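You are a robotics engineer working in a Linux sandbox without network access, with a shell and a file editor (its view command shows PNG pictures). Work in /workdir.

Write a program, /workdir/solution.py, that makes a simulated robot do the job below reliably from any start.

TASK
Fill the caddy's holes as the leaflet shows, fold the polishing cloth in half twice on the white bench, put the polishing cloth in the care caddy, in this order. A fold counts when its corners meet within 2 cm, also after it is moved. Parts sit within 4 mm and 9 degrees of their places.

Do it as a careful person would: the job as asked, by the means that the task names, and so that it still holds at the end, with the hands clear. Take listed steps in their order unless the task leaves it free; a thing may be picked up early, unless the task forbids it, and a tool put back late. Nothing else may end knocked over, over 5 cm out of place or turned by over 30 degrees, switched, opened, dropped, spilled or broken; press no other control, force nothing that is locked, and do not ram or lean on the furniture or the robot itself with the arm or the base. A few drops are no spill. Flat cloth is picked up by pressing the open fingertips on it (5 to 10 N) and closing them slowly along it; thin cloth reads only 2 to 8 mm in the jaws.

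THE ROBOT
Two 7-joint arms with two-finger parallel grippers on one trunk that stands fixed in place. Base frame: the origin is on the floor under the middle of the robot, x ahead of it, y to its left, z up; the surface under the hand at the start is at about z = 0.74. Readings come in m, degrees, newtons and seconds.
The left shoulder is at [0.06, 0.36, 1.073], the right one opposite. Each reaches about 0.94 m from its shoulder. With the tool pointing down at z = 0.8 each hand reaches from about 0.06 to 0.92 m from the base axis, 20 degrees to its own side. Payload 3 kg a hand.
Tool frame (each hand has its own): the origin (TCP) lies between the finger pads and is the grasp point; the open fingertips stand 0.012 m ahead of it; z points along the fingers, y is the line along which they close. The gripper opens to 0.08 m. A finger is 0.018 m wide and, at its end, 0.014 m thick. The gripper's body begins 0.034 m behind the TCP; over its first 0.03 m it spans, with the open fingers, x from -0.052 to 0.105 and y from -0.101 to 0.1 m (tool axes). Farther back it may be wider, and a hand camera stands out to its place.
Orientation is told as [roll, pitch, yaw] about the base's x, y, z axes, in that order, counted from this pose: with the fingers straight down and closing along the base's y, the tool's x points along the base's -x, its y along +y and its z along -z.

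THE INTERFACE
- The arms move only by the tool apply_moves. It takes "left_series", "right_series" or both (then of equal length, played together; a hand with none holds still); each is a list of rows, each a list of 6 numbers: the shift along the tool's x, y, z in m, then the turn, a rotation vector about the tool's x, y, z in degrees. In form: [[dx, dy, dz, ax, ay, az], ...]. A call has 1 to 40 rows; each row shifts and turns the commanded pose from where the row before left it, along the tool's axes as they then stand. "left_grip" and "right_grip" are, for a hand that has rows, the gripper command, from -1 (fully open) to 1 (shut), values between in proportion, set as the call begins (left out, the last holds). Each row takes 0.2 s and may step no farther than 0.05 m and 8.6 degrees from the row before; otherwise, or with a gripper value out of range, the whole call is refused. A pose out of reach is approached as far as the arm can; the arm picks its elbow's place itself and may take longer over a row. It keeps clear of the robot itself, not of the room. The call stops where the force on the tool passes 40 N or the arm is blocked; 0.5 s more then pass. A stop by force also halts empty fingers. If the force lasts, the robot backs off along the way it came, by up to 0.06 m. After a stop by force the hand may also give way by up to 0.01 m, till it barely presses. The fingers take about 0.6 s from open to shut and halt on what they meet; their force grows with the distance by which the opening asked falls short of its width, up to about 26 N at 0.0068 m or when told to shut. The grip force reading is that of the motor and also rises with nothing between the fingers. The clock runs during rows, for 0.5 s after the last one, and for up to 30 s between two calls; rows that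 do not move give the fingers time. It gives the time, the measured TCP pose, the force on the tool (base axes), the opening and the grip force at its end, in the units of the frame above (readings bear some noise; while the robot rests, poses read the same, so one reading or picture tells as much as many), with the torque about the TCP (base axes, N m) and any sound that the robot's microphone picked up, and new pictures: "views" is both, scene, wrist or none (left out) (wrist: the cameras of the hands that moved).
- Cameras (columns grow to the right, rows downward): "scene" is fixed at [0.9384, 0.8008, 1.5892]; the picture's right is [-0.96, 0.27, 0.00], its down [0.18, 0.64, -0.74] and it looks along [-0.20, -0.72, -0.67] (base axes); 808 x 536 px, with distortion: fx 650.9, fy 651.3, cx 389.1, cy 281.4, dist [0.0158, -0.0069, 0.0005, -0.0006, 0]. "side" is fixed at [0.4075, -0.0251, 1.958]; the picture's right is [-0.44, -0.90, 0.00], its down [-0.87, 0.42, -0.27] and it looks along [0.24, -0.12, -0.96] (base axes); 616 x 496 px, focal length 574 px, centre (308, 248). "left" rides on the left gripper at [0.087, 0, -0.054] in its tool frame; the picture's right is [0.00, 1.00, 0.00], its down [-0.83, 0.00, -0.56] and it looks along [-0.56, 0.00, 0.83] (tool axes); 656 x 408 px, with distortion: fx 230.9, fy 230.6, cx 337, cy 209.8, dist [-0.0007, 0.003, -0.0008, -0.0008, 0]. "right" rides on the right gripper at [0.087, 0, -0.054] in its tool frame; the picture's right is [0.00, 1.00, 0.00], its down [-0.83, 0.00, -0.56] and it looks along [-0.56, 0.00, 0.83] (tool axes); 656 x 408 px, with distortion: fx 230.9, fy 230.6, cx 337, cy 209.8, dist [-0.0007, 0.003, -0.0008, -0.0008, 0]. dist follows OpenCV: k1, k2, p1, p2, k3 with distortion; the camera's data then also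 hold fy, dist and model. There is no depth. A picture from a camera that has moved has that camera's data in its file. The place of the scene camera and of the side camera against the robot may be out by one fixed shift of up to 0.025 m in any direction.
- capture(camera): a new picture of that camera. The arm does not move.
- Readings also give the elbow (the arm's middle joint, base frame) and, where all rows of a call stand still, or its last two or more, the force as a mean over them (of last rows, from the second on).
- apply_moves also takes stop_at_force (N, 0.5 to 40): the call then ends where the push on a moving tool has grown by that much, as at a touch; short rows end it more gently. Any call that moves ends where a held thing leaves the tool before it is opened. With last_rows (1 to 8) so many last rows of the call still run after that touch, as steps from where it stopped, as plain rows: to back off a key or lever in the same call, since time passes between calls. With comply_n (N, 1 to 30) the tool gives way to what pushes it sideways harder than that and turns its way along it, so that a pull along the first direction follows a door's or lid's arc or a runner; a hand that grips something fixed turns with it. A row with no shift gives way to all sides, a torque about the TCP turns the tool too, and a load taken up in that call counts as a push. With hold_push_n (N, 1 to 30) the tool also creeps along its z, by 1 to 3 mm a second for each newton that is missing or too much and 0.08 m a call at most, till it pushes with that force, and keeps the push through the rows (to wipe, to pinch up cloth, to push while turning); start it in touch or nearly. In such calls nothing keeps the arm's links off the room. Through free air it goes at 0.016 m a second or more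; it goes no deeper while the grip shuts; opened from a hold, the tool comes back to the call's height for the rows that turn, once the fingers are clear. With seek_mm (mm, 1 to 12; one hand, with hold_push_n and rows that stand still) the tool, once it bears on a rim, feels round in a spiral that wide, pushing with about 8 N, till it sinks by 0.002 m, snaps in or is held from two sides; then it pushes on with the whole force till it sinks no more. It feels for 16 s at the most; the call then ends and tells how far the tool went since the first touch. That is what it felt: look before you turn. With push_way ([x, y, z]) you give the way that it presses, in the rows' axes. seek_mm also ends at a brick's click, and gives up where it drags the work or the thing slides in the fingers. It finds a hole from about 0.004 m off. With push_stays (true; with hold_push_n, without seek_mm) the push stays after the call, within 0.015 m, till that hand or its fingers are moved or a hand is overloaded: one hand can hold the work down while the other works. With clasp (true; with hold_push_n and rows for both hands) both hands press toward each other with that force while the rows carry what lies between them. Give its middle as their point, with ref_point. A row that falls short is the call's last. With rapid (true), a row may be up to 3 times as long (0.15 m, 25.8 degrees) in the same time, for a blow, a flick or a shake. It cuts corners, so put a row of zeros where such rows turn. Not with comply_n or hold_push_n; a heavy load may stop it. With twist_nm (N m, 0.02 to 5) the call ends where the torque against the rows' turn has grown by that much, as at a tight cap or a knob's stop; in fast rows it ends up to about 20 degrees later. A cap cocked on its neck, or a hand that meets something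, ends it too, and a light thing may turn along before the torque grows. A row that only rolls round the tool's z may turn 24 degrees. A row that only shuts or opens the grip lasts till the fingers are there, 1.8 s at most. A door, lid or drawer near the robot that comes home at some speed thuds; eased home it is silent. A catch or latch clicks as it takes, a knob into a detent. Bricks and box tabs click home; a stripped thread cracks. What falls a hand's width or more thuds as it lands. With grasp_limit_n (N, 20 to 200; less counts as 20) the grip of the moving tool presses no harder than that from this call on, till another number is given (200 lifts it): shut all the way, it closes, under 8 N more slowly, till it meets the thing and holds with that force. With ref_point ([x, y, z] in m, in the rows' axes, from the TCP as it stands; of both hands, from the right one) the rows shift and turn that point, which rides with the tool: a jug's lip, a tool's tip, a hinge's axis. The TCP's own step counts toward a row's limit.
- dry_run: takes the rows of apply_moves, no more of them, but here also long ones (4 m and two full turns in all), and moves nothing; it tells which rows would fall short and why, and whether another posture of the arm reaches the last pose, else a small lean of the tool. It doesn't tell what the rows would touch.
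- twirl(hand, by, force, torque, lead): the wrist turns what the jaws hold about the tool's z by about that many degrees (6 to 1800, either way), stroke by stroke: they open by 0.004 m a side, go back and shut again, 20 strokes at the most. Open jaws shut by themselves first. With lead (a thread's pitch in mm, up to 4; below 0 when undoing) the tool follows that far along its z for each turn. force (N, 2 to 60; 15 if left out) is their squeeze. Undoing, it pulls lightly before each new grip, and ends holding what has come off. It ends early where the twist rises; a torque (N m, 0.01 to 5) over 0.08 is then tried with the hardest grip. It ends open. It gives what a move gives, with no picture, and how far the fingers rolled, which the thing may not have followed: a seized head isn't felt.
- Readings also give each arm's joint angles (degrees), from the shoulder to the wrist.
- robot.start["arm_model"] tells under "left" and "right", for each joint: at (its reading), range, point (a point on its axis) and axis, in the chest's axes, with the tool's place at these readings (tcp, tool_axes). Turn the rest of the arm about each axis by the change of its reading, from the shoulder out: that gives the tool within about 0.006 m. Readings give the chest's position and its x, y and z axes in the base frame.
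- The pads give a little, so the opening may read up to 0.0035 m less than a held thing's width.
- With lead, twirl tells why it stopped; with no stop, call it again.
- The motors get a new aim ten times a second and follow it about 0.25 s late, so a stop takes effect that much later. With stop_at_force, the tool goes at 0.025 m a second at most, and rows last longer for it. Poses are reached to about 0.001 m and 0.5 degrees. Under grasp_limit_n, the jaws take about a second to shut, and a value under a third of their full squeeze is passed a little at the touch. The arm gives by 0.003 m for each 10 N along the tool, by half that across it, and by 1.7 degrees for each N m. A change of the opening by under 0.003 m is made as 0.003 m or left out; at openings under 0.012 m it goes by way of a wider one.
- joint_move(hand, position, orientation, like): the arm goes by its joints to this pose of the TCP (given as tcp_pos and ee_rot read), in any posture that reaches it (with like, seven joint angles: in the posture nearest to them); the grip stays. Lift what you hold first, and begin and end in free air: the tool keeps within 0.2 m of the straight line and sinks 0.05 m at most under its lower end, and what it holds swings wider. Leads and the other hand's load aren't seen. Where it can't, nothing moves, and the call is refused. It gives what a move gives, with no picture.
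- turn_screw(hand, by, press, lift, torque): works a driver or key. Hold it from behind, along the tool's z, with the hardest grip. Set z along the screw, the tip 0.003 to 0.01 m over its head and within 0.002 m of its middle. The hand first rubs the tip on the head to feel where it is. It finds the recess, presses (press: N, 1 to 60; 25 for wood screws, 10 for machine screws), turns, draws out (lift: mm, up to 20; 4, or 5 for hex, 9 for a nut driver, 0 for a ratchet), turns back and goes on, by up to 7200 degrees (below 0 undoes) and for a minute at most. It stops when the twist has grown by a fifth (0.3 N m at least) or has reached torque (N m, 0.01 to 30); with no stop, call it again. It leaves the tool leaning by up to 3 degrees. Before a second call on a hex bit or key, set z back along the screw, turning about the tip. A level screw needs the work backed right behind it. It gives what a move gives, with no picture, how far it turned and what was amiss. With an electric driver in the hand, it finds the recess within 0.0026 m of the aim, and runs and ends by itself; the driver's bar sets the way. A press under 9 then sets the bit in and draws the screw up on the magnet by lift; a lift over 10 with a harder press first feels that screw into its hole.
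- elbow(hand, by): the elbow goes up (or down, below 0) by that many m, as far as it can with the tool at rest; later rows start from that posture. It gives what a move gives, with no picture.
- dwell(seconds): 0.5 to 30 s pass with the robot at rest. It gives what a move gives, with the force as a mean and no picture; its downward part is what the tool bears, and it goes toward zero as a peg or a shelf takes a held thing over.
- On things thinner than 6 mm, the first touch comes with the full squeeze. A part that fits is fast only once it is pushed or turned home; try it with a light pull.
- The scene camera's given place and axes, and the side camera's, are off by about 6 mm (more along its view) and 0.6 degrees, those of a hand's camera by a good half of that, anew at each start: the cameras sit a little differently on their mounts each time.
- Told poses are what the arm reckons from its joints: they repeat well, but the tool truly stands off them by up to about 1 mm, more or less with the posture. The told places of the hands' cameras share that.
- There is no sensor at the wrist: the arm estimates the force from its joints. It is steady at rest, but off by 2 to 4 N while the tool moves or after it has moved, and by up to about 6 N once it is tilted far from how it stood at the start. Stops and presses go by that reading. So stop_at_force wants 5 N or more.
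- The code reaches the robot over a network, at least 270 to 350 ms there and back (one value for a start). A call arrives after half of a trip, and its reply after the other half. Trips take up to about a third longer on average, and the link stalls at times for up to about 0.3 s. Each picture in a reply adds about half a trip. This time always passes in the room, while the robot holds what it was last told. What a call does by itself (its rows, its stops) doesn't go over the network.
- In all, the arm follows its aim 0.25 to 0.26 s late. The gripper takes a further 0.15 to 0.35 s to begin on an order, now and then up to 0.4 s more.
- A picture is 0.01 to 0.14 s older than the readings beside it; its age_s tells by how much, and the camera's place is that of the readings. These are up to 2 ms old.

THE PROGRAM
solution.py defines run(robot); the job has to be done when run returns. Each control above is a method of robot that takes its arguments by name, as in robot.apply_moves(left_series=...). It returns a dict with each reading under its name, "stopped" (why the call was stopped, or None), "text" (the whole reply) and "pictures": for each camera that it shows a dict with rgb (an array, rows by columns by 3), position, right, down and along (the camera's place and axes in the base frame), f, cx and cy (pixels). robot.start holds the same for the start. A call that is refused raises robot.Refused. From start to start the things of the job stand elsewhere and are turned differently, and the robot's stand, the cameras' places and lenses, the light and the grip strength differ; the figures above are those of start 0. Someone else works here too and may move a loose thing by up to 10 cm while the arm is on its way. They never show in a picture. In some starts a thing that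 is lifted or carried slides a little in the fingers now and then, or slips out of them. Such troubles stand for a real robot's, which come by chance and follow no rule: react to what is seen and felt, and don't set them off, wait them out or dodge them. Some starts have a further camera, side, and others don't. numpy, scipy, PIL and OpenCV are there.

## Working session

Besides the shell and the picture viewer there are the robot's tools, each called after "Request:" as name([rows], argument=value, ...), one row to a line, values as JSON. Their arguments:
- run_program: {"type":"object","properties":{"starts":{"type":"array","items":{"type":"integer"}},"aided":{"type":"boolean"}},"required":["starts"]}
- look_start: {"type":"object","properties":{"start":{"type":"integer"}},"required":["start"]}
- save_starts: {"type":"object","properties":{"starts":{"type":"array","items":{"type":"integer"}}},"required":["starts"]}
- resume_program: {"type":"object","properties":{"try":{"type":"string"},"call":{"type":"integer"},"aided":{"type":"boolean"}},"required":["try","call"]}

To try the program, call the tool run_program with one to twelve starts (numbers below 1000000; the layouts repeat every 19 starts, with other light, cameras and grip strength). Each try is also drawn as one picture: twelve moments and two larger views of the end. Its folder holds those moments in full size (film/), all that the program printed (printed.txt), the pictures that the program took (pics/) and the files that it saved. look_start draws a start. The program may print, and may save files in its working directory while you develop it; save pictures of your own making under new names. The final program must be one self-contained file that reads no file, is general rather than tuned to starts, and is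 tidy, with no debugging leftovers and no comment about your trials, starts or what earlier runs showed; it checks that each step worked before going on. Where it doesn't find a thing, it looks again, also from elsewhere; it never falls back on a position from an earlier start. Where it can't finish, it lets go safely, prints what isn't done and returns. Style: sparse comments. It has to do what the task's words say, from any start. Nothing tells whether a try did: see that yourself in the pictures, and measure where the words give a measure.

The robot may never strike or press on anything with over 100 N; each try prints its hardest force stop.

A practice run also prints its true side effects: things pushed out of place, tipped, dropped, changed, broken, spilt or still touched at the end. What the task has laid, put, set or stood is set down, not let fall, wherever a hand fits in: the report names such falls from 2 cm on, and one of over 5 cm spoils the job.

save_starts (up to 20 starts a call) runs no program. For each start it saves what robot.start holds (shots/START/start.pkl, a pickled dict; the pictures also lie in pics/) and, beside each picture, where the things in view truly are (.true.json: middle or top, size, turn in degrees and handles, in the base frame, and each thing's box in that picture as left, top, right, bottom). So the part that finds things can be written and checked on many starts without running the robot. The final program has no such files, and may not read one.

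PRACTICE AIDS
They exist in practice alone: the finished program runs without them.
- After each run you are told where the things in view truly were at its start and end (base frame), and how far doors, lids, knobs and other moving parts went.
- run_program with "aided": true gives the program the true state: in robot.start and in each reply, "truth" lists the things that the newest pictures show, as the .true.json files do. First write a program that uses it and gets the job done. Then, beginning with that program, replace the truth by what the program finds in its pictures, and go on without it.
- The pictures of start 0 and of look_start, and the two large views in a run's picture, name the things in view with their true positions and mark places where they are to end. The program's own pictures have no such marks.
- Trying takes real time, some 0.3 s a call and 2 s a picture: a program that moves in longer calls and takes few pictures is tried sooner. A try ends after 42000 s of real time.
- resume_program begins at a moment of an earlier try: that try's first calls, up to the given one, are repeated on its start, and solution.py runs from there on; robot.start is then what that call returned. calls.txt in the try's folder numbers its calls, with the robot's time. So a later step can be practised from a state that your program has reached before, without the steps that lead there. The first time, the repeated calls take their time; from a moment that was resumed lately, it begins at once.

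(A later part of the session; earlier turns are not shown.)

```bash
cd /workdir && cat src/a_head.py src/b1_view.py src/b2_parts.py
```

```text
"""Fill the care caddy, fold the polishing cloth twice and lay it in the caddy's tray."""
from collections import namedtuple

import cv2
import numpy as np
from scipy import ndimage
from scipy.optimize import least_squares
from scipy.spatial.transform import Rotation as Rot

X, Y, Z = np.eye(3)
DOWN = np.diag([-1.0, 1.0, -1.0])
HANDS = ("left", "right")
SHOULDER = {"left": np.array([0.06, 0.36, 1.073]), "right": np.array([0.06, -0.36, 1.073])}
BENCH, FLAT, TRAY, SOCKET, HOLDER_TOP, RIM = 0.740, 0.7415, 0.746, 0.748, 0.760, 0.7745
CADDY, HOLDER, TRAY_HALF = (0.266, 0.26), (0.164, 0.036), (0.1, 0.124)
TIP, CAMERA, GAZE = 0.012, np.array([0.087, 0, -0.054]), np.array([-0.56, 0, 0.83])
LEAFLET_SLOPE = 0.635

# Low and high corners of boxes in tool axes that cover a shut finger and the rest of the hand.
FINGER = np.array([[(-10, 0, -12), (-11, 0, -40)], [(10, 16, 12), (11, 28, -12)]]) / 1000
BODY = np.array([[(-24, -102, -55), (-33, -104, -110), (-53, -23, -110), (0, -20, -110), (-70, -70, -280)],
                 [(24, 102, -34), (33, 104, -50), (0, 23, -38), (107, 20, -35), (70, 70, -110)]]) / 1000

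# Lengths in mm. hole: place along the row and radius; hold: grip height and width;
# bands: from, to, radius and colour.
Kind = namedtuple("Kind", "hole hold bands")
KINDS = {
    "polish bottle": Kind((99, 22.1), (110, 24), [(0, 50.3, 21, "blue"), (50.3, 80.8, 21, "label"),
                                                  (80.8, 88, 20.8, "blue"), (100.3, 117, 11.8, "white")]),
    "oil bottle": Kind((44, 18.1), (95, 24), [(0, 34.8, 17, "brown"), (42.3, 65.5, 17, "label"),
                                              (65.5, 74, 16.8, "brown"), (85.8, 102, 11.9, "black")]),
    "marker": Kind((2, 10.2), (80, 19), [(0, 60, 9, "grey"), (60, 96, 9.2, "black")]),
    "brush": Kind((-34, 8.2), (77, 15), [(0, 71, 6.9, "green"), (87.6, 102.3, 7.3, "cream")]),
    "red crayon": Kind((-70, 11.2), (51, 20), [(0, 58, 10, "red"), (58, 72, 8.4, "black")]),
    "yellow crayon": Kind((-108, 11.2), (51, 20), [(0, 58, 10, "yellow"), (58, 72, 8.4, "tan")]),
}


class Trouble(Exception):
    pass


def unit(v):
    return v / np.maximum(np.linalg.norm(v, axis=-1, keepdims=True), 1e-9)


def norm(v):
    return np.linalg.norm(v, axis=-1)


def at(p, z):
    return np.array([p[0], p[1], z])


def heading(deg):
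    a = np.radians(deg)
    return np.stack([np.cos(a), np.sin(a), 0 * a], -1)


def bearing(v):
    return np.degrees(np.arctan2(v[1], v[0]))


def wrap(deg):
    return (deg + 180) % 360 - 180


def about(axis, deg):
    return Rot.from_rotvec(unit(axis) * np.radians(deg)).as_matrix()


def ori(yaw, lean=0.0):
    """Tool axes; a positive lean tips the fingers away from the camera's side."""
    return Rot.from_euler("yz", [-lean, yaw], degrees=True).as_matrix() @ DOWN


def angle_between(a, b):
    return np.degrees(Rot.from_matrix(a.T @ b).magnitude())


def height(name):
    return KINDS[name].bands[-1][1] / 1000


def radius(name):
    return KINDS[name].bands[0][2] / 1000


# Mean and spread of log(red/green), log(blue/green) and log brightness, against the bench's white.
COLOURS = {
    "blue": (-0.45, 0.55, -0.2, 0.25, 0.25, 0.7), "brown": (0.40, -0.28, -0.75, 0.14, 0.17, 0.55),
    "black": (0.02, 0.02, -1.7, 0.14, 0.15, 0.65), "label": (0.01, -0.01, 0.0, 0.08, 0.09, 0.45),
    "white": (0.0, 0.02, 0.1, 0.07, 0.08, 0.4), "grey": (0.02, 0.0, -0.35, 0.07, 0.08, 0.35),
    "green": (-0.58, -0.43, -0.65, 0.25, 0.18, 0.55), "cream": (0.12, -0.22, 0.0, 0.07, 0.10, 0.35),
    "red": (0.92, -0.1, -0.4, 0.28, 0.2, 0.6), "yellow": (0.23, -1.1, -0.1, 0.14, 0.33, 0.55),
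    "tan": (0.26, -0.43, -0.2, 0.08, 0.13, 0.4), "hole": (0.31, -0.44, -1.5, 0.16, 0.25, 0.65),
    "cloth": (-0.55, -0.04, -0.34, 0.2, 0.1, 0.4),
}


def grid(*axes):
    return np.stack(np.meshgrid(*axes, indexing="ij"), -1)


def sample(image, uv):
    flat = uv.reshape(-1, 2).astype(np.float32)
    padded = np.resize(flat, (-(-len(flat) // 1024), 1024, 2))
    values = cv2.remap(image, padded, None, cv2.INTER_LINEAR)
    return values.reshape(-1, *image.shape[2:])[:len(flat)].reshape(uv.shape[:-1] + image.shape[2:])


def greenish(tone):
    red, blue = tone[..., 0], tone[..., 1]
    return (red < -0.13) & (blue < 0.15 - 0.2 * red) & (blue > -0.25)


class View:
    """A picture with its camera; `fix` is that camera's mounting error, shared between its views."""

    def __init__(self, picture, fix, tool=None, opening=0.08):
        self.fix, self.tool, self.cache = fix, tool, {}
        self.given = np.array(picture["position"], float)
        self.axes = Rot.from_matrix(np.array([picture[k] for k in ("right", "down", "along")]).T).as_matrix()
        self.f = np.array([picture["f"], picture.get("fy", picture["f"])])
        self.middle = np.array([picture["cx"], picture["cy"]])
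        self.dist = np.array(picture.get("dist", np.zeros(5)), float)
        rgb = picture["rgb"].astype(np.float32)
        self.free = np.zeros(rgb.shape[:2], np.float32)
        self.free[3:-3, 3:-3] = 1
        if tool is not None:
            for side in (-1, 1):
                corners = [[x, side * (opening / 2 + y), z] for x in (-0.011, 0.011)
                           for y, z in ((-0.001, 0.013), (0.016, 0.013), (-0.001, -0.012), (0.004, -0.05), (0.032, -0.05))]
                outline = cv2.convexHull(self.project(tool[0] + corners @ tool[1].T).astype(np.int32))
                cv2.fillConvexPoly(self.free, outline, 0)
        spots = self.project(grid(np.arange(0.3, 1.0, 0.008), np.arange(-0.5, 0.5, 0.008), [BENCH]))
        seen = sample(rgb, spots)[self.sees(spots)]
        seen = seen[seen.max(1) < 1.38 * seen.min(1)]
        white = np.median(seen[seen[:, 1] >= np.percentile(seen[:, 1], 40)], 0) if len(seen) > 30 else np.full(3, 160)
        self.rgb = (rgb / white).astype(np.float32)
        log = np.log(cv2.GaussianBlur(self.rgb, (0, 0), 0.6) + 0.04)
        self.tone = np.dstack([log[..., 0] - log[..., 1], log[..., 2] - log[..., 1], log.max(2)])

    def place(self, fix=None):
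        fix = self.fix if fix is None else fix
        return self.given + self.axes @ fix[:3], self.axes @ Rot.from_rotvec(fix[3:]).as_matrix()

    def project(self, points, fix=None):
        eye, axes = self.place(fix)
        q = (points - eye) @ axes
        x, y = (np.clip(q[..., i] / np.maximum(q[..., 2], 1e-4), -2.5, 2.5) for i in (0, 1))
        k1, k2, p1, p2, k3 = self.dist
        r2 = x * x + y * y
        k = 1 + r2 * (k1 + r2 * (k2 + r2 * k3))
        bent = [x * k + 2 * p1 * x * y + p2 * (r2 + 2 * x * x), y * k + 2 * p2 * x * y + p1 * (r2 + 2 * y * y)]
        return np.where(q[..., 2:] > 0.01, np.stack(bent, -1) * self.f + self.middle, -99)

    def rays(self, uv):
        flat = cv2.undistortPoints(((uv - self.middle) / self.f).reshape(-1, 1, 2), np.eye(3), self.dist)[:, 0]
        return unit(np.c_[flat, np.ones(len(flat))] @ self.place()[1].T)

    def sees(self, uv):
        return sample(self.free, uv) > 0.99

    def bare(self):
        return cv2.erode(np.float32(~greenish(self.tone)), np.ones((5, 5)))

    def like(self, colour):
        if colour not in self.cache:
            mean, spread = np.float32(COLOURS[colour]).reshape(2, 3)
            self.cache[colour] = np.exp(-0.25 * (((self.tone - mean) / spread) ** 2).sum(2)) * self.free
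        return self.cache[colour]


def from_above(views, image_of, points):
    """Mean of an image over the views that see each point, and the number of those views."""
    total, count = 0, 0
    for view in views:
        uv = view.project(points)
        seen = view.sees(uv)
        total, count = total + sample(image_of(view), uv) * seen, count + seen
    return (total / np.maximum(count, 1)).astype(np.float32), count


def hole_place(caddy, name, z=RIM):
    """The caddy's pose is x, y and the bearing from its middle to the row of holes."""
    return at(caddy, z) + heading(caddy[2]) * 0.1023 + heading(caddy[2] + 90) * KINDS[name].hole[0] / 1000


def find_box(views, z, size, last=None, holes=(), beside=None):
    """Rough pose (x, y, yaw) of a wooden box whose top lies at z and has the holes (x, y, radius), or None.

    With its last pose given it is sought near there, and that pose is kept unless another fits clearly better.
    """
    cell = 0.003
    points = grid(np.arange(0.15, 1.1, cell), np.arange(-0.8, 0.45, cell), [z])[:, :, 0]
    wood = from_above(views, lambda v: (v.like("tan") + v.like("hole") - 0.5) * v.bare(), points)[0]
    dark = from_above(views, lambda v: v.like("hole") - v.like("tan"), points)[0]
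    barred = np.zeros(wood.shape, bool) if last is None else norm(points - at(last, z)) > 0.12
    if beside is not None:
        barred |= (abs((points - at(beside, 0)) @ about(Z, beside[2])[:, :2]) < 0.145).all(-1)
    span = np.arange(-60, 61) * cell
    found = []
    for yaw in np.arange(-180, 180, 2.0) if last is None else last[2] + np.arange(-30, 31, 2.0):
        local = grid(span, span) @ about(Z, yaw)[:2, :2]
        beyond = (abs(local) - np.array(size) / 2).max(2)
        inside, outside = (beyond < 0) & (beyond > -0.02), (beyond > 0.008) & (beyond < 0.025)
        score = cv2.filter2D(wood, -1, np.float32(inside / inside.sum() - outside / outside.sum()))
        pattern = np.zeros(beyond.shape, np.float32)
        for x, y, r in holes:
            gap = norm(local - [x, y]) - r
            disc, ring = gap < -0.001, (gap > 0.002) & (gap < 0.008)
            pattern += (disc / disc.sum() - ring / ring.sum()) / (len(holes) + 2)
        score = np.where(barred, -1, score + cv2.filter2D(dark, -1, pattern))
        found.append((score.max(), np.r_[points.reshape(-1, 3)[score.argmax(), :2], yaw]))
        if last is not None and yaw == last[2]:
            found.append((score[norm(points - at(last, z)) < 0.008].max() + 0.08, last))
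            DBG.old = found[-1][0]  #D
    score, pose = max(found, key=lambda f: f[0])
    DBG.box = score  #D
    return pose if score > 0.3 else last


def rough_caddy(views, empty, last=None):
    return find_box(views, RIM, CADDY, last, [(*hole_place((0, 0, 0), name)[:2], KINDS[name].hole[1] / 1000) for name in empty])


def spot_hole(view, guess, r, within):
    """Pixel of the middle of an empty hole near the guess, or None."""
    around = heading(np.arange(0, 360, 10.0))
    eye = view.place()[0]
    if eye[2] - RIM < 0.45 * norm(eye - guess):
        return None
    lip = 1.2 * norm(eye - guess) / view.f[0]
    for reach in (within, within / 4, within / 16):
        span = np.linspace(-reach, reach, 13)
        tries = guess + grid(span, span, [0.0]).reshape(-1, 1, 3)
        inner, outer = (view.project(tries + around * (r + d)) for d in (-lip, lip))
        step = np.clip(sample(view.tone, outer)[..., 2] - sample(view.tone, inner)[..., 2], -0.3, 0.7)
        step *= np.minimum(2 * sample(view.like("tan"), view.project(tries + around * (r + 2 * lip))), 1)
        i = step.mean(1).argmax()
        guess = tries[i, 0]
    return view.project(guess) if (step[i] > 0.12).mean() > 0.7 and view.sees(inner[i]).mean() > 0.8 else None


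def fit_caddy(sightings, caddy, fix=None):
    """Caddy pose from hole sightings (view, name, pixel); with `fix`, the camera's mounting too."""
    def misses(x):
        mount = x[3:] if fix is not None else None
        seen = [(v.project(hole_place(x, n), mount) - uv) / (0.3 + 0.12 / norm(v.given - hole_place(x, n)))
                for v, n, uv in sightings]
        return np.concatenate(seen + [[(x[2] - caddy[2]) / 2], x[3:] / np.repeat([0.004, 0.007], 3)[:len(x) - 3]])

    start = np.r_[caddy, [] if fix is None else fix]
    x = least_squares(misses, start, loss="soft_l1", x_scale=np.where(np.arange(len(start)) == 2, 1, 0.004)).x
    DBG.res = misses(x)[:2 * len(sightings)]  #D
    if fix is not None:
        fix[:] = x[3:]
    return x[:3]


def side_frame(view, feet, axes):
    eye = view.place()[0] - feet
    toward = unit(eye - (eye * axes).sum(-1, keepdims=True) * axes)
    return eye, toward, np.cross(axes, toward)


def colour_fit(view, name, feet, axes):
    """How well the colours match a part at each pose (foot, axis), and the share of it in view."""
    marks = []
    for lo, hi, r, colour in KINDS[name].bands:
        pale = colour in ("label", "white", "grey")
        for h in np.linspace(lo, hi, 5 if hi - lo > 30 else 3)[1:-1]:
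            for side in (-1, 1):
                marks.append((h, 0.82 * r, 0.57 * r * side, colour, 0.35 if pale else 1.0))
                marks += [] if pale else [(h, 0, (1.15 * r + 4) * side, colour, -0.6)]
    marks += [(hi, 0.4 * r * side, 0, colour, 0.7 if pale else 2.0) for side in (-1, 1)]
    h, front, aside, colours, weight = (np.array(column) for column in zip(*marks))
    eye, toward, across = side_frame(view, feet, axes)
    uv = view.project(feet[:, None] + np.c_[h, front, aside] / 1000 @ np.stack([axes, toward, across], 1))
    facing = (unit(eye - axes * hi / 2000) * axes).sum(1, keepdims=True)
    weight = weight * np.where(h == hi, np.maximum(facing, 0) ** 3, np.minimum(3 * (1 - facing ** 2) + 0.1, 1))
    match = sum((sample(view.like(c), uv[:, colours == c]) * weight[:, colours == c]).sum(1) for c in set(colours))
    share = np.maximum(weight, 0)
    return match / share.sum(1), (view.sees(uv) * share).sum(1) / share.sum(1)


def outline_fit(view, name, feet, axes, blur):
    """Contrast across the part's outline and band edges; blur is the half step in pixels."""
    bands = KINDS[name].bands
    eye, toward, across = side_frame(view, feet, axes)
    along = (eye * axes).sum(-1)
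    total = count = 0
    for lo, hi, r, colour in bands:
        r, last = r / 1000, hi == bands[-1][1]
        cos = np.minimum(r / np.maximum((eye * toward).sum(-1), 1e-6), 1)[:, None]
        points, ways = [], []
        for side in (-1, 1):
            out = toward * cos + side * across * np.sqrt(1 - cos ** 2)
            for h in np.linspace(lo, hi, 2 + max(2, int(hi - lo) // 8))[1:-1]:
                points.append(feet + axes * h / 1000 + out * r)
                ways.append(out)
        for h, sign in ((lo, -1), (hi, 1)):
            open_end = (last if sign > 0 else lo == 0) & (sign * (along - h / 1000) > 0)
            if len(bands) > 2 and h == bands[2][1]:
                continue
            for turn in np.linspace(-1.1, 1.1, 7):
                out = np.where(open_end[:, None], -1, 1) * toward * np.cos(turn) + across * np.sin(turn)
                points.append(feet + axes * h / 1000 + out * r)
                ways.append(np.where(open_end[:, None], out, sign * axes))
        points, ways = np.stack(points, 1), np.stack(ways, 1)
        uv = view.project(points)
        step = unit(view.project(points + ways * 0.001) - uv) * blur
        contrast = norm(sample(view.rgb, uv + step) - sample(view.rgb, uv - step))
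        inside = sample(view.like(colour), uv - step * (1 + 1 / blur))
        total = total + (contrast / (contrast + 0.4) * np.sqrt(inside) * view.sees(uv + step)).sum(1)
        count += uv.shape[1]
    return total / count


def climb(score, start, spread, rounds=7, count=120):
    """Seek the best score near the start by ever narrower random tries."""
    rng = np.random.default_rng(0)
    best, scale = np.array(start, float), 1.0
    for _ in range(rounds):
        tries = best + rng.normal(size=(count, len(best))) * spread * scale
        tries[0] = best
        scores = score(tries, scale)
        best, scale = tries[np.argsort(scores)[-max(3, count // 20):]].mean(0), scale * 0.6
    return best


def agreement(views, name, feet, axes, outlined=True):
    match, seen = np.sum([colour_fit(v, name, feet, axes) for v in views], 0)
    if outlined:
        match = 0.5 * match + sum(outline_fit(v, name, feet, axes, 1.5) for v in views)
    return match / (seen + 0.3)


def refine_part(views, name, foot, axis, within=0.004):
    """Best pose near the given one, and how well it agrees with the views."""
    upright = axis[2] > 0.99
    half = height(name) / 2
    side = X if upright else unit(np.cross(Z, axis))

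    def poses(x):
        if upright:
            return np.c_[x, np.full(len(x), foot[2])], np.tile(Z, (len(x), 1))
        axes = unit(axis + (side * x[:, 3:4] + np.cross(axis, side) * x[:, 4:5]) / half)
        return x[:, :3] - axes * half, axes

    def score(x, scale):
        feet, axes = poses(x)
        sunk = np.maximum(BENCH + radius(name) * norm(axes[:, :2]) - np.minimum(feet[:, 2], (feet + axes * half)[:, 2]), 0)
        return sum(outline_fit(v, name, feet, axes, max(1.0, 0.7 * within * scale * v.f[0] / norm(v.given - foot)))
                   + 0.2 * scale * colour_fit(v, name, feet, axes)[0] for v in views) - 50 * sunk

    start = foot[:2] if upright else np.r_[foot + axis * half, 0, 0]
    feet, axes = poses(climb(score, start, within, *((7, 60) if upright else (9, 250)))[None])
    quality = agreement(views, name, feet, axes)[0]
    axis = unit(at(axes[0], 0)) if abs(axes[0, 2]) < 0.14 else axes[0]
    return feet[0] + (axes[0] - axis) * half, axis, quality


def held_pose(view, name, foot, axis):
    """Pose of a part that may have slid or swung between the pads."""
    tcp, R = view.tool
    tries = grid(np.arange(-0.006, 0.034, 0.001), np.arange(-50, 51) * 0.02).reshape(-1, 2)
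    swing = Rot.from_rotvec(R[:, 1] * tries[:, 1:])
    feet, axes = tcp + swing.apply(foot - tcp - axis * tries[:, :1]), swing.apply(axis)
    score = outline_fit(view, name, feet, axes, 2.0) + 0.5 * colour_fit(view, name, feet, axes)[0]
    i = (score - 0.033 * np.log1p(((tries / [0.002, 0.015]) ** 2).sum(1))).argmax()
    DBG.held = (mm(tries[i, 0]), round(np.degrees(tries[i, 1]), 1), 0, round(float(score[i]), 2), round(float(score[norm(tries).argmin()]), 2))  #D
    return feet[i], axes[i]


def seek_part(views, name, box, askew, taken):
    """Best pose of a part, upright or else askew, within the box (x0, x1, y0, y1) and not inside the taken balls."""
    step = 0.006 if askew else 0.004
    spots = grid(np.arange(box[0], box[1], step), np.arange(box[2], box[3], step), [0.0]).reshape(-1, 3)
    lo, hi, _, colour = KINDS[name].bands[int(name == "marker")]
    band = (lo + hi) / 2000
    if askew:
        lying = [(radius(name) + dz, (0, -0.28, 0.28), 10) for dz in (0, 0.012, 0.03)]
        feet = axes = np.zeros((0, 3))
        for level, rises, turn in lying + [(band + dz, (2.5, 5), 20) for dz in (0.004, 0.034)]:
            middles = spots + Z * (BENCH + level)
            middles = middles[np.argsort(from_above(views, lambda v: v.like(colour), middles)[0])[-120:]]
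            ways = unit(np.vstack([heading(np.arange(0, 360, turn)) + Z * rise for rise in rises]))
            feet = np.vstack([feet, (middles[:, None] - ways * band).reshape(-1, 3)])
            axes = np.vstack([axes, np.tile(ways, (len(middles), 1))])
        lowest = feet[:, 2] + np.minimum(axes[:, 2], 0) * height(name) - radius(name) * norm(axes[:, :2])
        keep = lowest > BENCH - 0.008
    else:
        feet = spots + Z * (TRAY if name in ("marker", "brush") else BENCH)
        axes = np.tile(Z, (len(feet), 1))
        keep = from_above(views, lambda v: v.like(colour), feet + Z * band)[0] > 0.1
    for ball in taken:
        keep &= norm(feet + axes * band - ball[:3]) > ball[3] + 0.005
    feet, axes = feet[keep], axes[keep]
    if not len(feet):
        return None, None, 0.0
    best = np.argsort(agreement(views, name, feet, axes, outlined=False))[-1500:]
    feet, axes = feet[best], axes[best]
    scores = agreement(views, name, feet, axes)
    found = []
    for _ in range(4):
        i = scores.argmax()
        found.append(refine_part(views, name, feet[i], axes[i], step * 0.8))
        scores[(norm(feet - feet[i]) < 0.02) & (axes @ axes[i] > 0.9)] = -1
    DBG.alt = sorted(round(float(f[2]), 2) for f in found)  #D
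    return max(found, key=lambda f: f[2])


def part_balls(name, foot, axis):
    return np.array([[*(foot + axis * h / 1000), r / 1000] for lo, hi, r, _ in KINDS[name].bands
                     for h in np.linspace(lo + min(r, 4), hi - 0.6 * r, 1 + int((hi - lo) / 8))])


def slab_balls(middle, a, b, r=0.002):
    u, v = (np.linspace(-1, 1, int(norm(side) / 0.007) + 2) for side in (a, b))
    points = middle + grid(u, v).reshape(-1, 2) @ [a, b]
    return np.c_[points, np.full(len(points), r)]


def find_leaflet(views):
    """Balls covering the leaflet's sloping face, from features matched between the views."""
    sift, matcher, marks, points = cv2.SIFT_create(contrastThreshold=0.02), cv2.BFMatcher(), [], []
    for view in views:
        grey = np.uint8(np.clip(view.rgb.mean(2) * 170, 0, 255))
        keys, codes = sift.detectAndCompute(grey, np.uint8(view.free))
        marks.append((view.place()[0], view.rays(np.array([k.pt for k in keys])), codes))
    for i, (a, rays_a, codes_a) in enumerate(marks):
        for b, rays_b, codes_b in marks[:i]:
            for m, second in matcher.knnMatch(codes_a, codes_b, k=2):
                u, v = rays_a[m.queryIdx], rays_b[m.trainIdx]
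                if m.distance < 0.85 * second.distance and u @ v < 0.995:
                    s, t = np.linalg.lstsq(np.c_[u, -v], b - a, rcond=None)[0]
                    if min(s, t) > 0.05 and norm(a + s * u - b - t * v) < 0.003:
                        points.append(a + s * u)
    points = np.reshape(points, (-1, 3))
    points = points[(abs(points - [0.95, 0, 0.885]) < [0.3, 0.55, 0.125]).all(1)]
    best = []
    for yaw in np.arange(-30, 30.1, 1.0):
        feet = points @ heading(yaw) - (points[:, 2] - BENCH) * LEAFLET_SLOPE
        for foot in feet:
            best = max(best, points[abs(feet - foot) < 0.004], key=len)
            if len(best) == (abs(feet - foot) < 0.004).sum():
                ahead, offset = heading(yaw), foot
    if len(best) < 12:
        return None
    left = np.cross(Z, ahead)
    lo, hi = np.percentile(best @ left, [3, 97])
    DBG.leaf = (len(best), len(points), bearing(ahead), ahead * offset + left * (lo + hi) / 2, hi - lo, np.linalg.lstsq(np.c_[best[:, 2], best @ left, np.ones(len(best))], best @ ahead, rcond=None)[0][0])  #D
    rise = (ahead * LEAFLET_SLOPE + Z) * 0.1325
    return slab_balls(at(ahead * offset + left * (lo + hi) / 2, BENCH) + rise, rise, left * max(0.43 - (hi - lo) / 2, 0.23), 0.004)


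def find_edge(views, around):
    """x of the white bench's near edge."""
    xs, ys = np.arange(0.17, 0.66, 0.001), np.arange(-0.25, 0.25, 0.01) + around
    points, found = grid(xs, ys, [BENCH])[:, :, 0], []
    for view in views:
        uv = view.project(points)
        light = sample(view.rgb, uv).min(2)
        step = np.roll(light, -2, 0) - np.roll(light, 2, 0)
        lit = ndimage.minimum_filter1d(sample(view.like("white"), uv), 9, axis=0)
        for j, y in enumerate(ys):
            peaks = np.flatnonzero((step[:, j] > 0.15) & (np.roll(lit[:, j], -9) > 0.4) & np.roll(view.sees(uv[:, j]), 6)
                                   & (step[:, j] == ndimage.maximum_filter1d(step[:, j], 11)))
            found += [(xs[i - 4:i + 5] @ step[i - 4:i + 5, j] / step[i - 4:i + 5, j].sum(), y) for i in peaks if 4 < i < len(xs) - 12]
    found = np.reshape(found, (-1, 2))
    close = max((found[abs(found[:, 0] - x) < 0.004] for x in found[:, 0]), key=len, default=[])
    return np.median(close[:, 0]) if len(close) >= 12 else None
```

```bash
cd /workdir && cat src/b3_cloth.py src/c_arms.py src/d_bench.py
```

```text
def outline(view, near, z=FLAT, reach=0.26):
    """Border points of the cloth around a spot, seen from above, and its area; no points if it is not there."""
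    cell = 0.001
    span = np.arange(-reach, reach, cell)
    points = at(near, z) + grid(span, span, [0.0])[:, :, 0]
    uv = view.project(points)
    green = greenish(sample(view.tone, uv)) & view.sees(uv)
    green = cv2.morphologyEx(np.uint8(green), cv2.MORPH_OPEN, np.ones((2, 2), np.uint8), anchor=(0, 0))
    border = max(cv2.findContours(green, cv2.RETR_EXTERNAL, cv2.CHAIN_APPROX_NONE)[0], key=cv2.contourArea, default=np.zeros((0, 1, 2), int))
    return points[border[:, 0, 1], border[:, 0, 0]], cv2.contourArea(border) * cell ** 2 if len(border) else 0.0


def rough_cloth(views):
    """Middle of the cloth, or None."""
    points = grid(np.arange(0.25, 0.95, 0.005), np.arange(-0.6, 0.6, 0.005), [FLAT])[:, :, 0]
    cover = cv2.GaussianBlur(from_above(views, lambda v: v.like("cloth"), points)[0], (0, 0), 12)
    return points[np.unravel_index(cover.argmax(), cover.shape)] if cover.max() > 0.15 else None


def corner(border, toward):
    """The corner that points to that bearing, where the two edges beside it meet."""
    tip = border[(border @ heading(toward)).argmax()]
    gap, side = norm(border - tip), (border - tip) @ heading(toward + 90)
    normals, offsets = [], []
    for sign in (-1, 1):
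        edge = border[(gap > 0.006) & (gap < 0.03) & (sign * side > 0), :2]
        if len(edge) < 8:
            return tip
        normals.append(np.linalg.svd(edge - edge.mean(0), full_matrices=False)[2][1])
        offsets.append(normals[-1] @ edge.mean(0))
    meet = at(np.linalg.lstsq(normals, offsets, rcond=None)[0], tip[2])
    return meet if norm(meet - tip) < 0.006 else tip


def corners(border, yaw):
    """Near-left, near-right, far-right and far-left corner of a cloth that lies roughly along that bearing."""
    turned = cv2.minAreaRect(np.float32(border[:, :2]))[2]
    yaw += (turned - yaw + 45) % 90 - 45
    return np.array([corner(border, yaw + a) for a in (135, 225, 315, 45)])


def unmoved(view, border):
    """Whether the cloth's border near this camera is still where it was."""
    near = norm(border - view.given) < 0.22
    border, out = border[near], unit(border[near] - border.mean(0)) * 0.005
    inner, outer = view.project(border - out), view.project(border + out)
    step = (sample(view.tone, outer) - sample(view.tone, inner))[view.sees(inner) & view.sees(outer), 0]
    return len(step) > 50 and (step > 0.12).mean() > 0.6


class Arms:
    """Absolute poses on top of the robot's relative rows."""

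    def __init__(self, robot):
        self.robot, self.reading, self.asked = robot, robot.start, dict.fromkeys(HANDS, 0.08)

    def pose(self, hand):
        turn = Rot.from_euler("xyz", self.reading[hand + "_ee_rot"], degrees=True)
        return np.array(self.reading[hand + "_tcp_pos"]), turn.as_matrix() @ DOWN

    def width(self, hand):
        return self.reading[hand + "_grip_width"]

    def rows(self, ways, step, turn):
        now = {h: self.pose(h) for h in ways}
        rows = {h: [] for h in ways}
        for goals in zip(*ways.values()):
            legs = {h: (p - now[h][0], Rot.from_matrix(now[h][1].T @ R).as_rotvec()) for h, (p, R) in zip(ways, goals)}
            n = max(1, *(int(np.ceil(max(norm(s) / step, np.degrees(norm(w)) / turn))) for s, w in legs.values()))
            for h, (shift, w) in legs.items():
                for i in range(n):
                    axes = now[h][1] @ Rot.from_rotvec(w * i / n).as_matrix()
                    rows[h].append([*(shift @ axes / n).tolist(), *(np.degrees(w) / n).tolist()])
            now = dict(zip(ways, goals))
        return rows

    def play(self, rows, grip=None, **options):
        """grip: the opening asked, in m."""
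        for h in rows if grip is not None else ():
            self.asked[h], options[h + "_grip"] = grip, float(np.clip(1 - grip / 0.04, -1, 1))
        for i in range(0, len(next(iter(rows.values()))), 40):
            self.reading = self.robot.apply_moves(**{h + "_series": r[i:i + 40] for h, r in rows.items()}, **options)
            DBG.call(self.reading, rows)  #D
            if self.reading["stopped"]:
                return False
        return True

    def follow(self, ways, step=0.04, turn=8.0, **options):
        """Move through the poses; tell whether the last one was reached."""
        done = self.play(self.rows(ways, step, turn), **options)
        if done and not all(self.near(h, way[-1]) for h, way in ways.items()): L('!! short', DBG.tag, [(mm(self.pose(h)[0] - w[-1][0]), round(angle_between(self.pose(h)[1], w[-1][1]))) for h, w in ways.items()])  #D
        return done and all(self.near(h, way[-1]) for h, way in ways.items())

    def near(self, hand, goal, within=0.005):
        p, R = self.pose(hand)
        return norm(p - goal[0]) < within and angle_between(R, goal[1]) < 4

    def go(self, hand, p, R, **options):
        return self.follow({hand: [(p, R)]}, **options)

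    def shift(self, hands, by, **options):
        return self.follow({h: [(self.pose(h)[0] + by, self.pose(h)[1])] for h in hands}, **options)

    def rest(self, hands, count, **options):
        return self.play({h: [[0.0] * 6] * count for h in hands}, **options)

    def reaches(self, hand, way):
        rows = self.rows({hand: way}, 0.3, 45.0)[hand]
        try:
            return "every row is in reach" in self.robot.dry_run(**{hand + "_series": rows})["text"]
        except self.robot.Refused:
            return False


def hand_gap(p, R, opening, balls):
    """Distance from the hand to the balls (x, y, z, radius), and from its body to the bench."""
    low, high = np.hstack([np.add(FINGER, [0, opening / 2, 0]), BODY])
    q = (balls[:, :3] - p) @ R
    q[:, 1] = abs(q[:, 1])
    gap = norm(np.maximum(np.maximum(low - q[:, None], q[:, None] - high), 0)).min(1) - balls[:, 3]
    return min(gap.min(initial=1), p[2] + np.minimum(*BODY * R[2]).sum(1).min() - BENCH)


def clear(p, R, load, balls):
    """Whether the hand, and a held part even if it has slid down, keep away from the balls."""
    near = balls[norm(balls[:, :3] - p) < 0.3]
    if not load:
        return hand_gap(p, R, 0.05, near) > 0.018
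    own = part_balls(load[0], p + R @ load[1], R @ load[2])[::2]
    own = np.vstack([own, own - [0, 0, 0.025 - radius(load[0]), 0]])
    gap = (norm(own[:, None, :3] - near[:, :3]) - own[:, 3:] - near[:, 3]).min(initial=1)
    return min(gap, hand_gap(p, R, 2 * radius(load[0]), near)) > 0.01


def in_sight(p, R, points, balls):
    """Whether the hand's camera looks down on the points with no ball in between."""
    eye = p + R @ CAMERA
    rays = points - eye
    if (unit(rays) @ R @ GAZE).min() < 0.79 or unit(rays)[:, 2].mean() > -0.55:
        return False
    along = np.clip((balls[:, :3] - eye) @ rays.T / (rays ** 2).sum(1), 0, 1)
    return (norm(eye + along[..., None] * rays - balls[:, None, :3]) > balls[:, 3:]).all()


def wrist_place(hand, p, R):
    z = R[:, 2]
    out = p - 0.21 * z - SHOULDER[hand]
    return p - 0.21 * z - 0.088 * unit(out - (out @ z) * z)


def ease(hand, p, R):
    """How far (m, roughly) a pose is from the arm's full stretch, full fold and straight wrist."""
    wrist = wrist_place(hand, p, R) - SHOULDER[hand]
    span = norm(wrist)
    if span > 0.719:
        return 0.719 - span
    bend = np.arccos(np.clip((span ** 2 + 0.393 ** 2 - 0.327 ** 2) / (2 * span * 0.393), -1, 1)) - 0.21
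    forearm = about(np.cross(Z, wrist), np.degrees(bend)) @ unit(wrist)
    return min(0.719 - span, span - 0.25, 0.1 * np.arccos(np.clip(forearm @ R[:, 2], -1, 1)))


def drawn_in(hand, p, R, margin):
    """The pose, moved toward the shoulder as far as the arm's reach demands."""
    while ease(hand, p, R) < margin and norm((p - SHOULDER[hand])[:2]) > 0.5:
        p = p - unit(at(p - SHOULDER[hand], 0)) * 0.01
    return p, R


def yaw_range(hand, p):
    middle = bearing(p - SHOULDER[hand]) + (45 if hand == "right" else -45)
    return middle - 150, middle + 150


def sweep(hand, a, b, turn=45.0, step=1.0, bow=0.0):
    """Poses from a to b, bowed out to the left, that roll the wrist the way its range allows."""
    ends = []
    for p, R in (a, b):
        lean = Rot.from_rotvec(unit(np.cross(R[:, 2], Z)) * np.arccos(np.clip(-R[2, 2], -1, 1)))
        middle = np.mean(yaw_range(hand, p))
        yaw = middle + wrap(bearing(-lean.inv().apply(R[:, 0])) - middle)
        ends.append(np.r_[p, lean.as_rotvec(degrees=True) @ about(Z, yaw), yaw])
    change = ends[1] - ends[0]
    count = int(max(norm(change[3:]) / turn, norm(change[:3]) / step)) + 2
    aside = np.outer(np.sin(np.linspace(0, np.pi, count)), np.cross(Z, unit(at(change, 0)))) * bow
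    return [(x[:3] + out, about(Z, x[6]) @ about(x[3:6], norm(x[3:6])) @ DOWN)
            for x, out in zip(np.linspace(*ends, count), aside)]


PARK = {"left": (np.array([0.5, 0.48, 1.06]), ori(-60)), "right": (np.array([0.5, -0.48, 1.06]), ori(60))}
# Postures as place, yaw and joint angles. With the elbow out the wrist stays bent low down near the trunk.
ELBOW_UP = ([0.575, -0.33, 1.06], 0, [0, -5, 0, 125, 0, 60, 0])
ELBOW_OUT = {"left": ([0.5, 0.3, 1.0], -90, [-87, 63, 106, 138, -61, 80, -38]),
             "right": ([0.5, -0.12, 1.0], 90, [-59, 52, 98, 129, -55, 73, -23])}
SURVEY = [((0.62, -0.02, 1.04), -65), ((0.66, 0, 1.04), 0), ((0.66, -0.3, 1.04), 0), ((0.66, -0.26, 1.04), 90),
          ((0.7, -0.2, 1.05), 170)]
BENCH_BOX = (0.3, 1.0, -0.55, 0.4)


class Bench(Arms):
    """What is known of the things on the bench, and moving and looking among them."""

    def __init__(self, robot):
        super().__init__(robot)
        self.fix = {h: np.zeros(6) for h in HANDS}
        self.parts, self.seated = {}, []
        self.caddy = self.holder = self.leaflet = self.edge = self.cloth = None

    def view(self, hand):
        return View(self.reading["pictures"][hand], self.fix[hand], self.pose(hand), self.width(hand))

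    def tray(self):
        return at(self.caddy, TRAY) - heading(self.caddy[2]) * 0.03

    def balls(self, skip=None):
        poses = {**self.parts, **{n: (hole_place(self.caddy, n, SOCKET), Z) for n in self.seated}}
        balls = [part_balls(n, *pose) for n, pose in poses.items() if n != skip]
        if self.caddy is not None:
            middle, row, side = at(self.caddy, RIM - 0.002), heading(self.caddy[2]), heading(self.caddy[2] + 90)
            balls += [slab_balls(middle + row * 0.102, row * 0.03, side * 0.128), slab_balls(middle - row * 0.131, row * 0.002, side * 0.128)]
            balls += [slab_balls(middle + side * s, row * 0.131, side * 0.002) for s in (-0.127, 0.127)]
        if self.holder is not None:
            balls.append(slab_balls(at(self.holder, HOLDER_TOP - 0.002), heading(self.holder[2]) * 0.081, heading(self.holder[2] + 90) * 0.017))
        return np.vstack(balls + [[[0, 0, 0, 0]] if self.leaflet is None else self.leaflet])

    def travel(self, hand, p, R, load=None, **options):
        """Cross at the lowest clear height; load is a held part with its foot and axis in tool axes."""
        here, turned = self.pose(hand)
        balls = self.balls(load and load[0])
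        routes = grid(np.arange(min(here[2], p[2]), 1.1, 0.01), np.arange(-5, 6) * 0.02 if load else [0]).reshape(-1, 2)
        inner = np.minimum(here, p) - [0.005, 0.02, 0.005]
        for z, bow in [*routes[np.argsort(abs(routes) @ [1, 0.3])], (1.1, 0)]:
            ends = (at(here, max(z, here[2])), turned), (at(p, max(z, p[2])), R)
            way = sweep(hand, *ends, 10, 0.02, bow)[1:-1]
            if bow and any(ease(hand, *pose) < 0.005 or (pose[0] < np.minimum(inner, [self.edge + 0.1, 1, 1])).any() for pose in way):
                continue
            if all(clear(*pose, load, balls) for pose in way):
                break
        first, *between, last = sweep(hand, *ends, 45, 0.045 if bow else 1, bow)
        return self.follow({hand: [first, *(drawn_in(hand, *pose, 0.005) for pose in between), last] + [(p, R)] * 3},
                           step=0.025 if load else 0.04, **options)

    def park(self, hand):
        if not self.near(hand, PARK[hand], 0.03):
            self.shift([hand], Z * max(0.0, 0.96 - self.pose(hand)[0][2]))
            self.travel(hand, *PARK[hand], grip=0.08)

    def posture(self, hand, p, yaw, joints):
        DBG.tag = 'ready'  #D
        self.travel(hand, np.array(p), ori(yaw), grip=0.08)
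        try:
            self.reading = self.robot.joint_move(hand=hand, position=p, orientation=[0, 0, yaw], like=joints)
            DBG.call(self.reading, [hand])  #D
        except self.robot.Refused:
            L('# note refused', traceback.format_exc()[-200:])  #D
            pass

    def look(self, stands, load=None, lean=-5):
        """Views of the right hand's camera; with no load given the hand opens."""
        self.park("left")
        views = []
        for p, yaw in stands:
            p, R = drawn_in("right", np.array(p), ori(yaw, lean), 0.02)
            while hand_gap(p, R, 0.08, self.balls()) < 0.03:
                p = p + [-0.01, 0, 0.005]
            if not self.travel("right", p, R, load, grip=0.08 if load is None else None, views="wrist"):
                self.rest(["right"], 2, views="wrist")
            views.append(self.view("right"))
        return views

    def look_at(self, spot, load=None, z=0.98):
        yaws = (-50, 40, 130)
        return self.look([(at(spot - heading(yaw) * 0.05, z), yaw) for yaw in yaws], load)

    def survey(self):
        views = [self.view("right")]
        for shift in (0, -0.08, 0.08):
            views += self.look([(np.add(p, [0, shift, 0]), yaw) for p, yaw in SURVEY])
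            self.leaflet = find_leaflet(views) if self.leaflet is None else self.leaflet
            if self.find_caddy(views, calibrate=True) or self.find_caddy(views, rough_caddy(views, KINDS), True):
                self.locate(views, BENCH_BOX, [n for n in KINDS if n not in self.parts])
                self.edge = find_edge(views, 0.0)
                if len(self.parts) == len(KINDS) and self.leaflet is not None and self.edge:
                    break
        else:
            raise Trouble("the caddy, its parts, the leaflet and the bench's edge were not all found")
        self.cloth = rough_cloth(views)
        marker, brush = self.parts["marker"][0], self.parts["brush"][0]
        self.holder = np.r_[(0.75 * marker + 0.25 * brush)[:2], bearing(brush - marker)]

    def find_caddy(self, views, guess=None, calibrate=False):
        """Update the caddy's pose from its empty holes; tell whether they are where expected."""
        caddy = self.caddy if guess is None else guess
        if caddy is None:
            return False
        empty = [n for n in KINDS if n not in self.seated]
        for within in (0.008, 0.003):
            seen = [(v, n, spot_hole(v, hole_place(caddy, n), KINDS[n].hole[1] / 1000, within)) for v in views for n in empty]
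            seen = [s for s in seen if s[2] is not None]
            if len({s[1] for s in seen}) < (1 if len(views) == 1 else (len(empty) + 1) // 2):
                return False
            caddy = fit_caddy(seen, caddy, self.fix["right"] if calibrate else None)
        self.caddy = caddy
        return True

    def renew(self, views):
        """Follow the filled caddy and the holder, if they have been moved."""
        self.caddy = rough_caddy(views, [], self.caddy)
        DBG.place('caddy', self.caddy)  #D
        self.holder = find_box(views, HOLDER_TOP, HOLDER, self.holder, beside=self.caddy)
        DBG.place('holder', self.holder)  #D

    def locate(self, views, box, names):
        """Find the parts, standing or lying; return those that were found."""
        found = []
        for name in names:
            taken = [part_balls(n, *self.parts[n]) for n in self.parts if n in found or n not in names]
            taken += [part_balls(n, hole_place(self.caddy, n, SOCKET), Z) for n in self.seated]
            taken = np.vstack(taken + [[[0, 0, 0, 0]] if self.leaflet is None else self.leaflet])
            best = seek_part(views, name, box, False, taken)
            if best[2] < 0.6:
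                askew = seek_part(views, name, box, True, taken)
                best = askew if askew[2] > best[2] + 0.04 else best
            DBG.part('locate', name, *best)  #D
            if best[2] > 0.45:
                self.parts[name] = best[:2]
                found.append(name)
        return found

    def search(self, name, spot):
        """Look for a part around the spot, and failing that over the whole bench."""
        DBG.tag = 'search ' + name  #D
        self.parts.pop(name, None)
        for wide in (False, True, False, True):
            views = self.look(SURVEY) if wide else self.look_at(spot)
            self.find_caddy(views)
            hole = hole_place(self.caddy, name, SOCKET)
            if refine_part(views, name, hole, Z, 0.002)[2] > 0.33:
                self.parts[name] = hole, Z
                return
            box = BENCH_BOX if wide else (spot[0] - 0.2, spot[0] + 0.2, spot[1] - 0.2, spot[1] + 0.2)
            if not self.locate(views, box, [name]):
                continue
            self.locate(views, box, [n for n in self.parts if n != name and norm((self.parts[n][0] - spot)[:2]) < 0.15])
            foot, axis = self.parts[name]
            middle = foot + axis * height(name) / 2
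            if axis[2] > 0.99 and not wide:
                return
            spot, views = middle, self.look_at(middle, z=0.94)
            if self.locate(views, (spot[0] - 0.08, spot[0] + 0.08, spot[1] - 0.08, spot[1] + 0.08), [name]):
                return
            del self.parts[name]
        raise Trouble(f"the {name} was not found")
```

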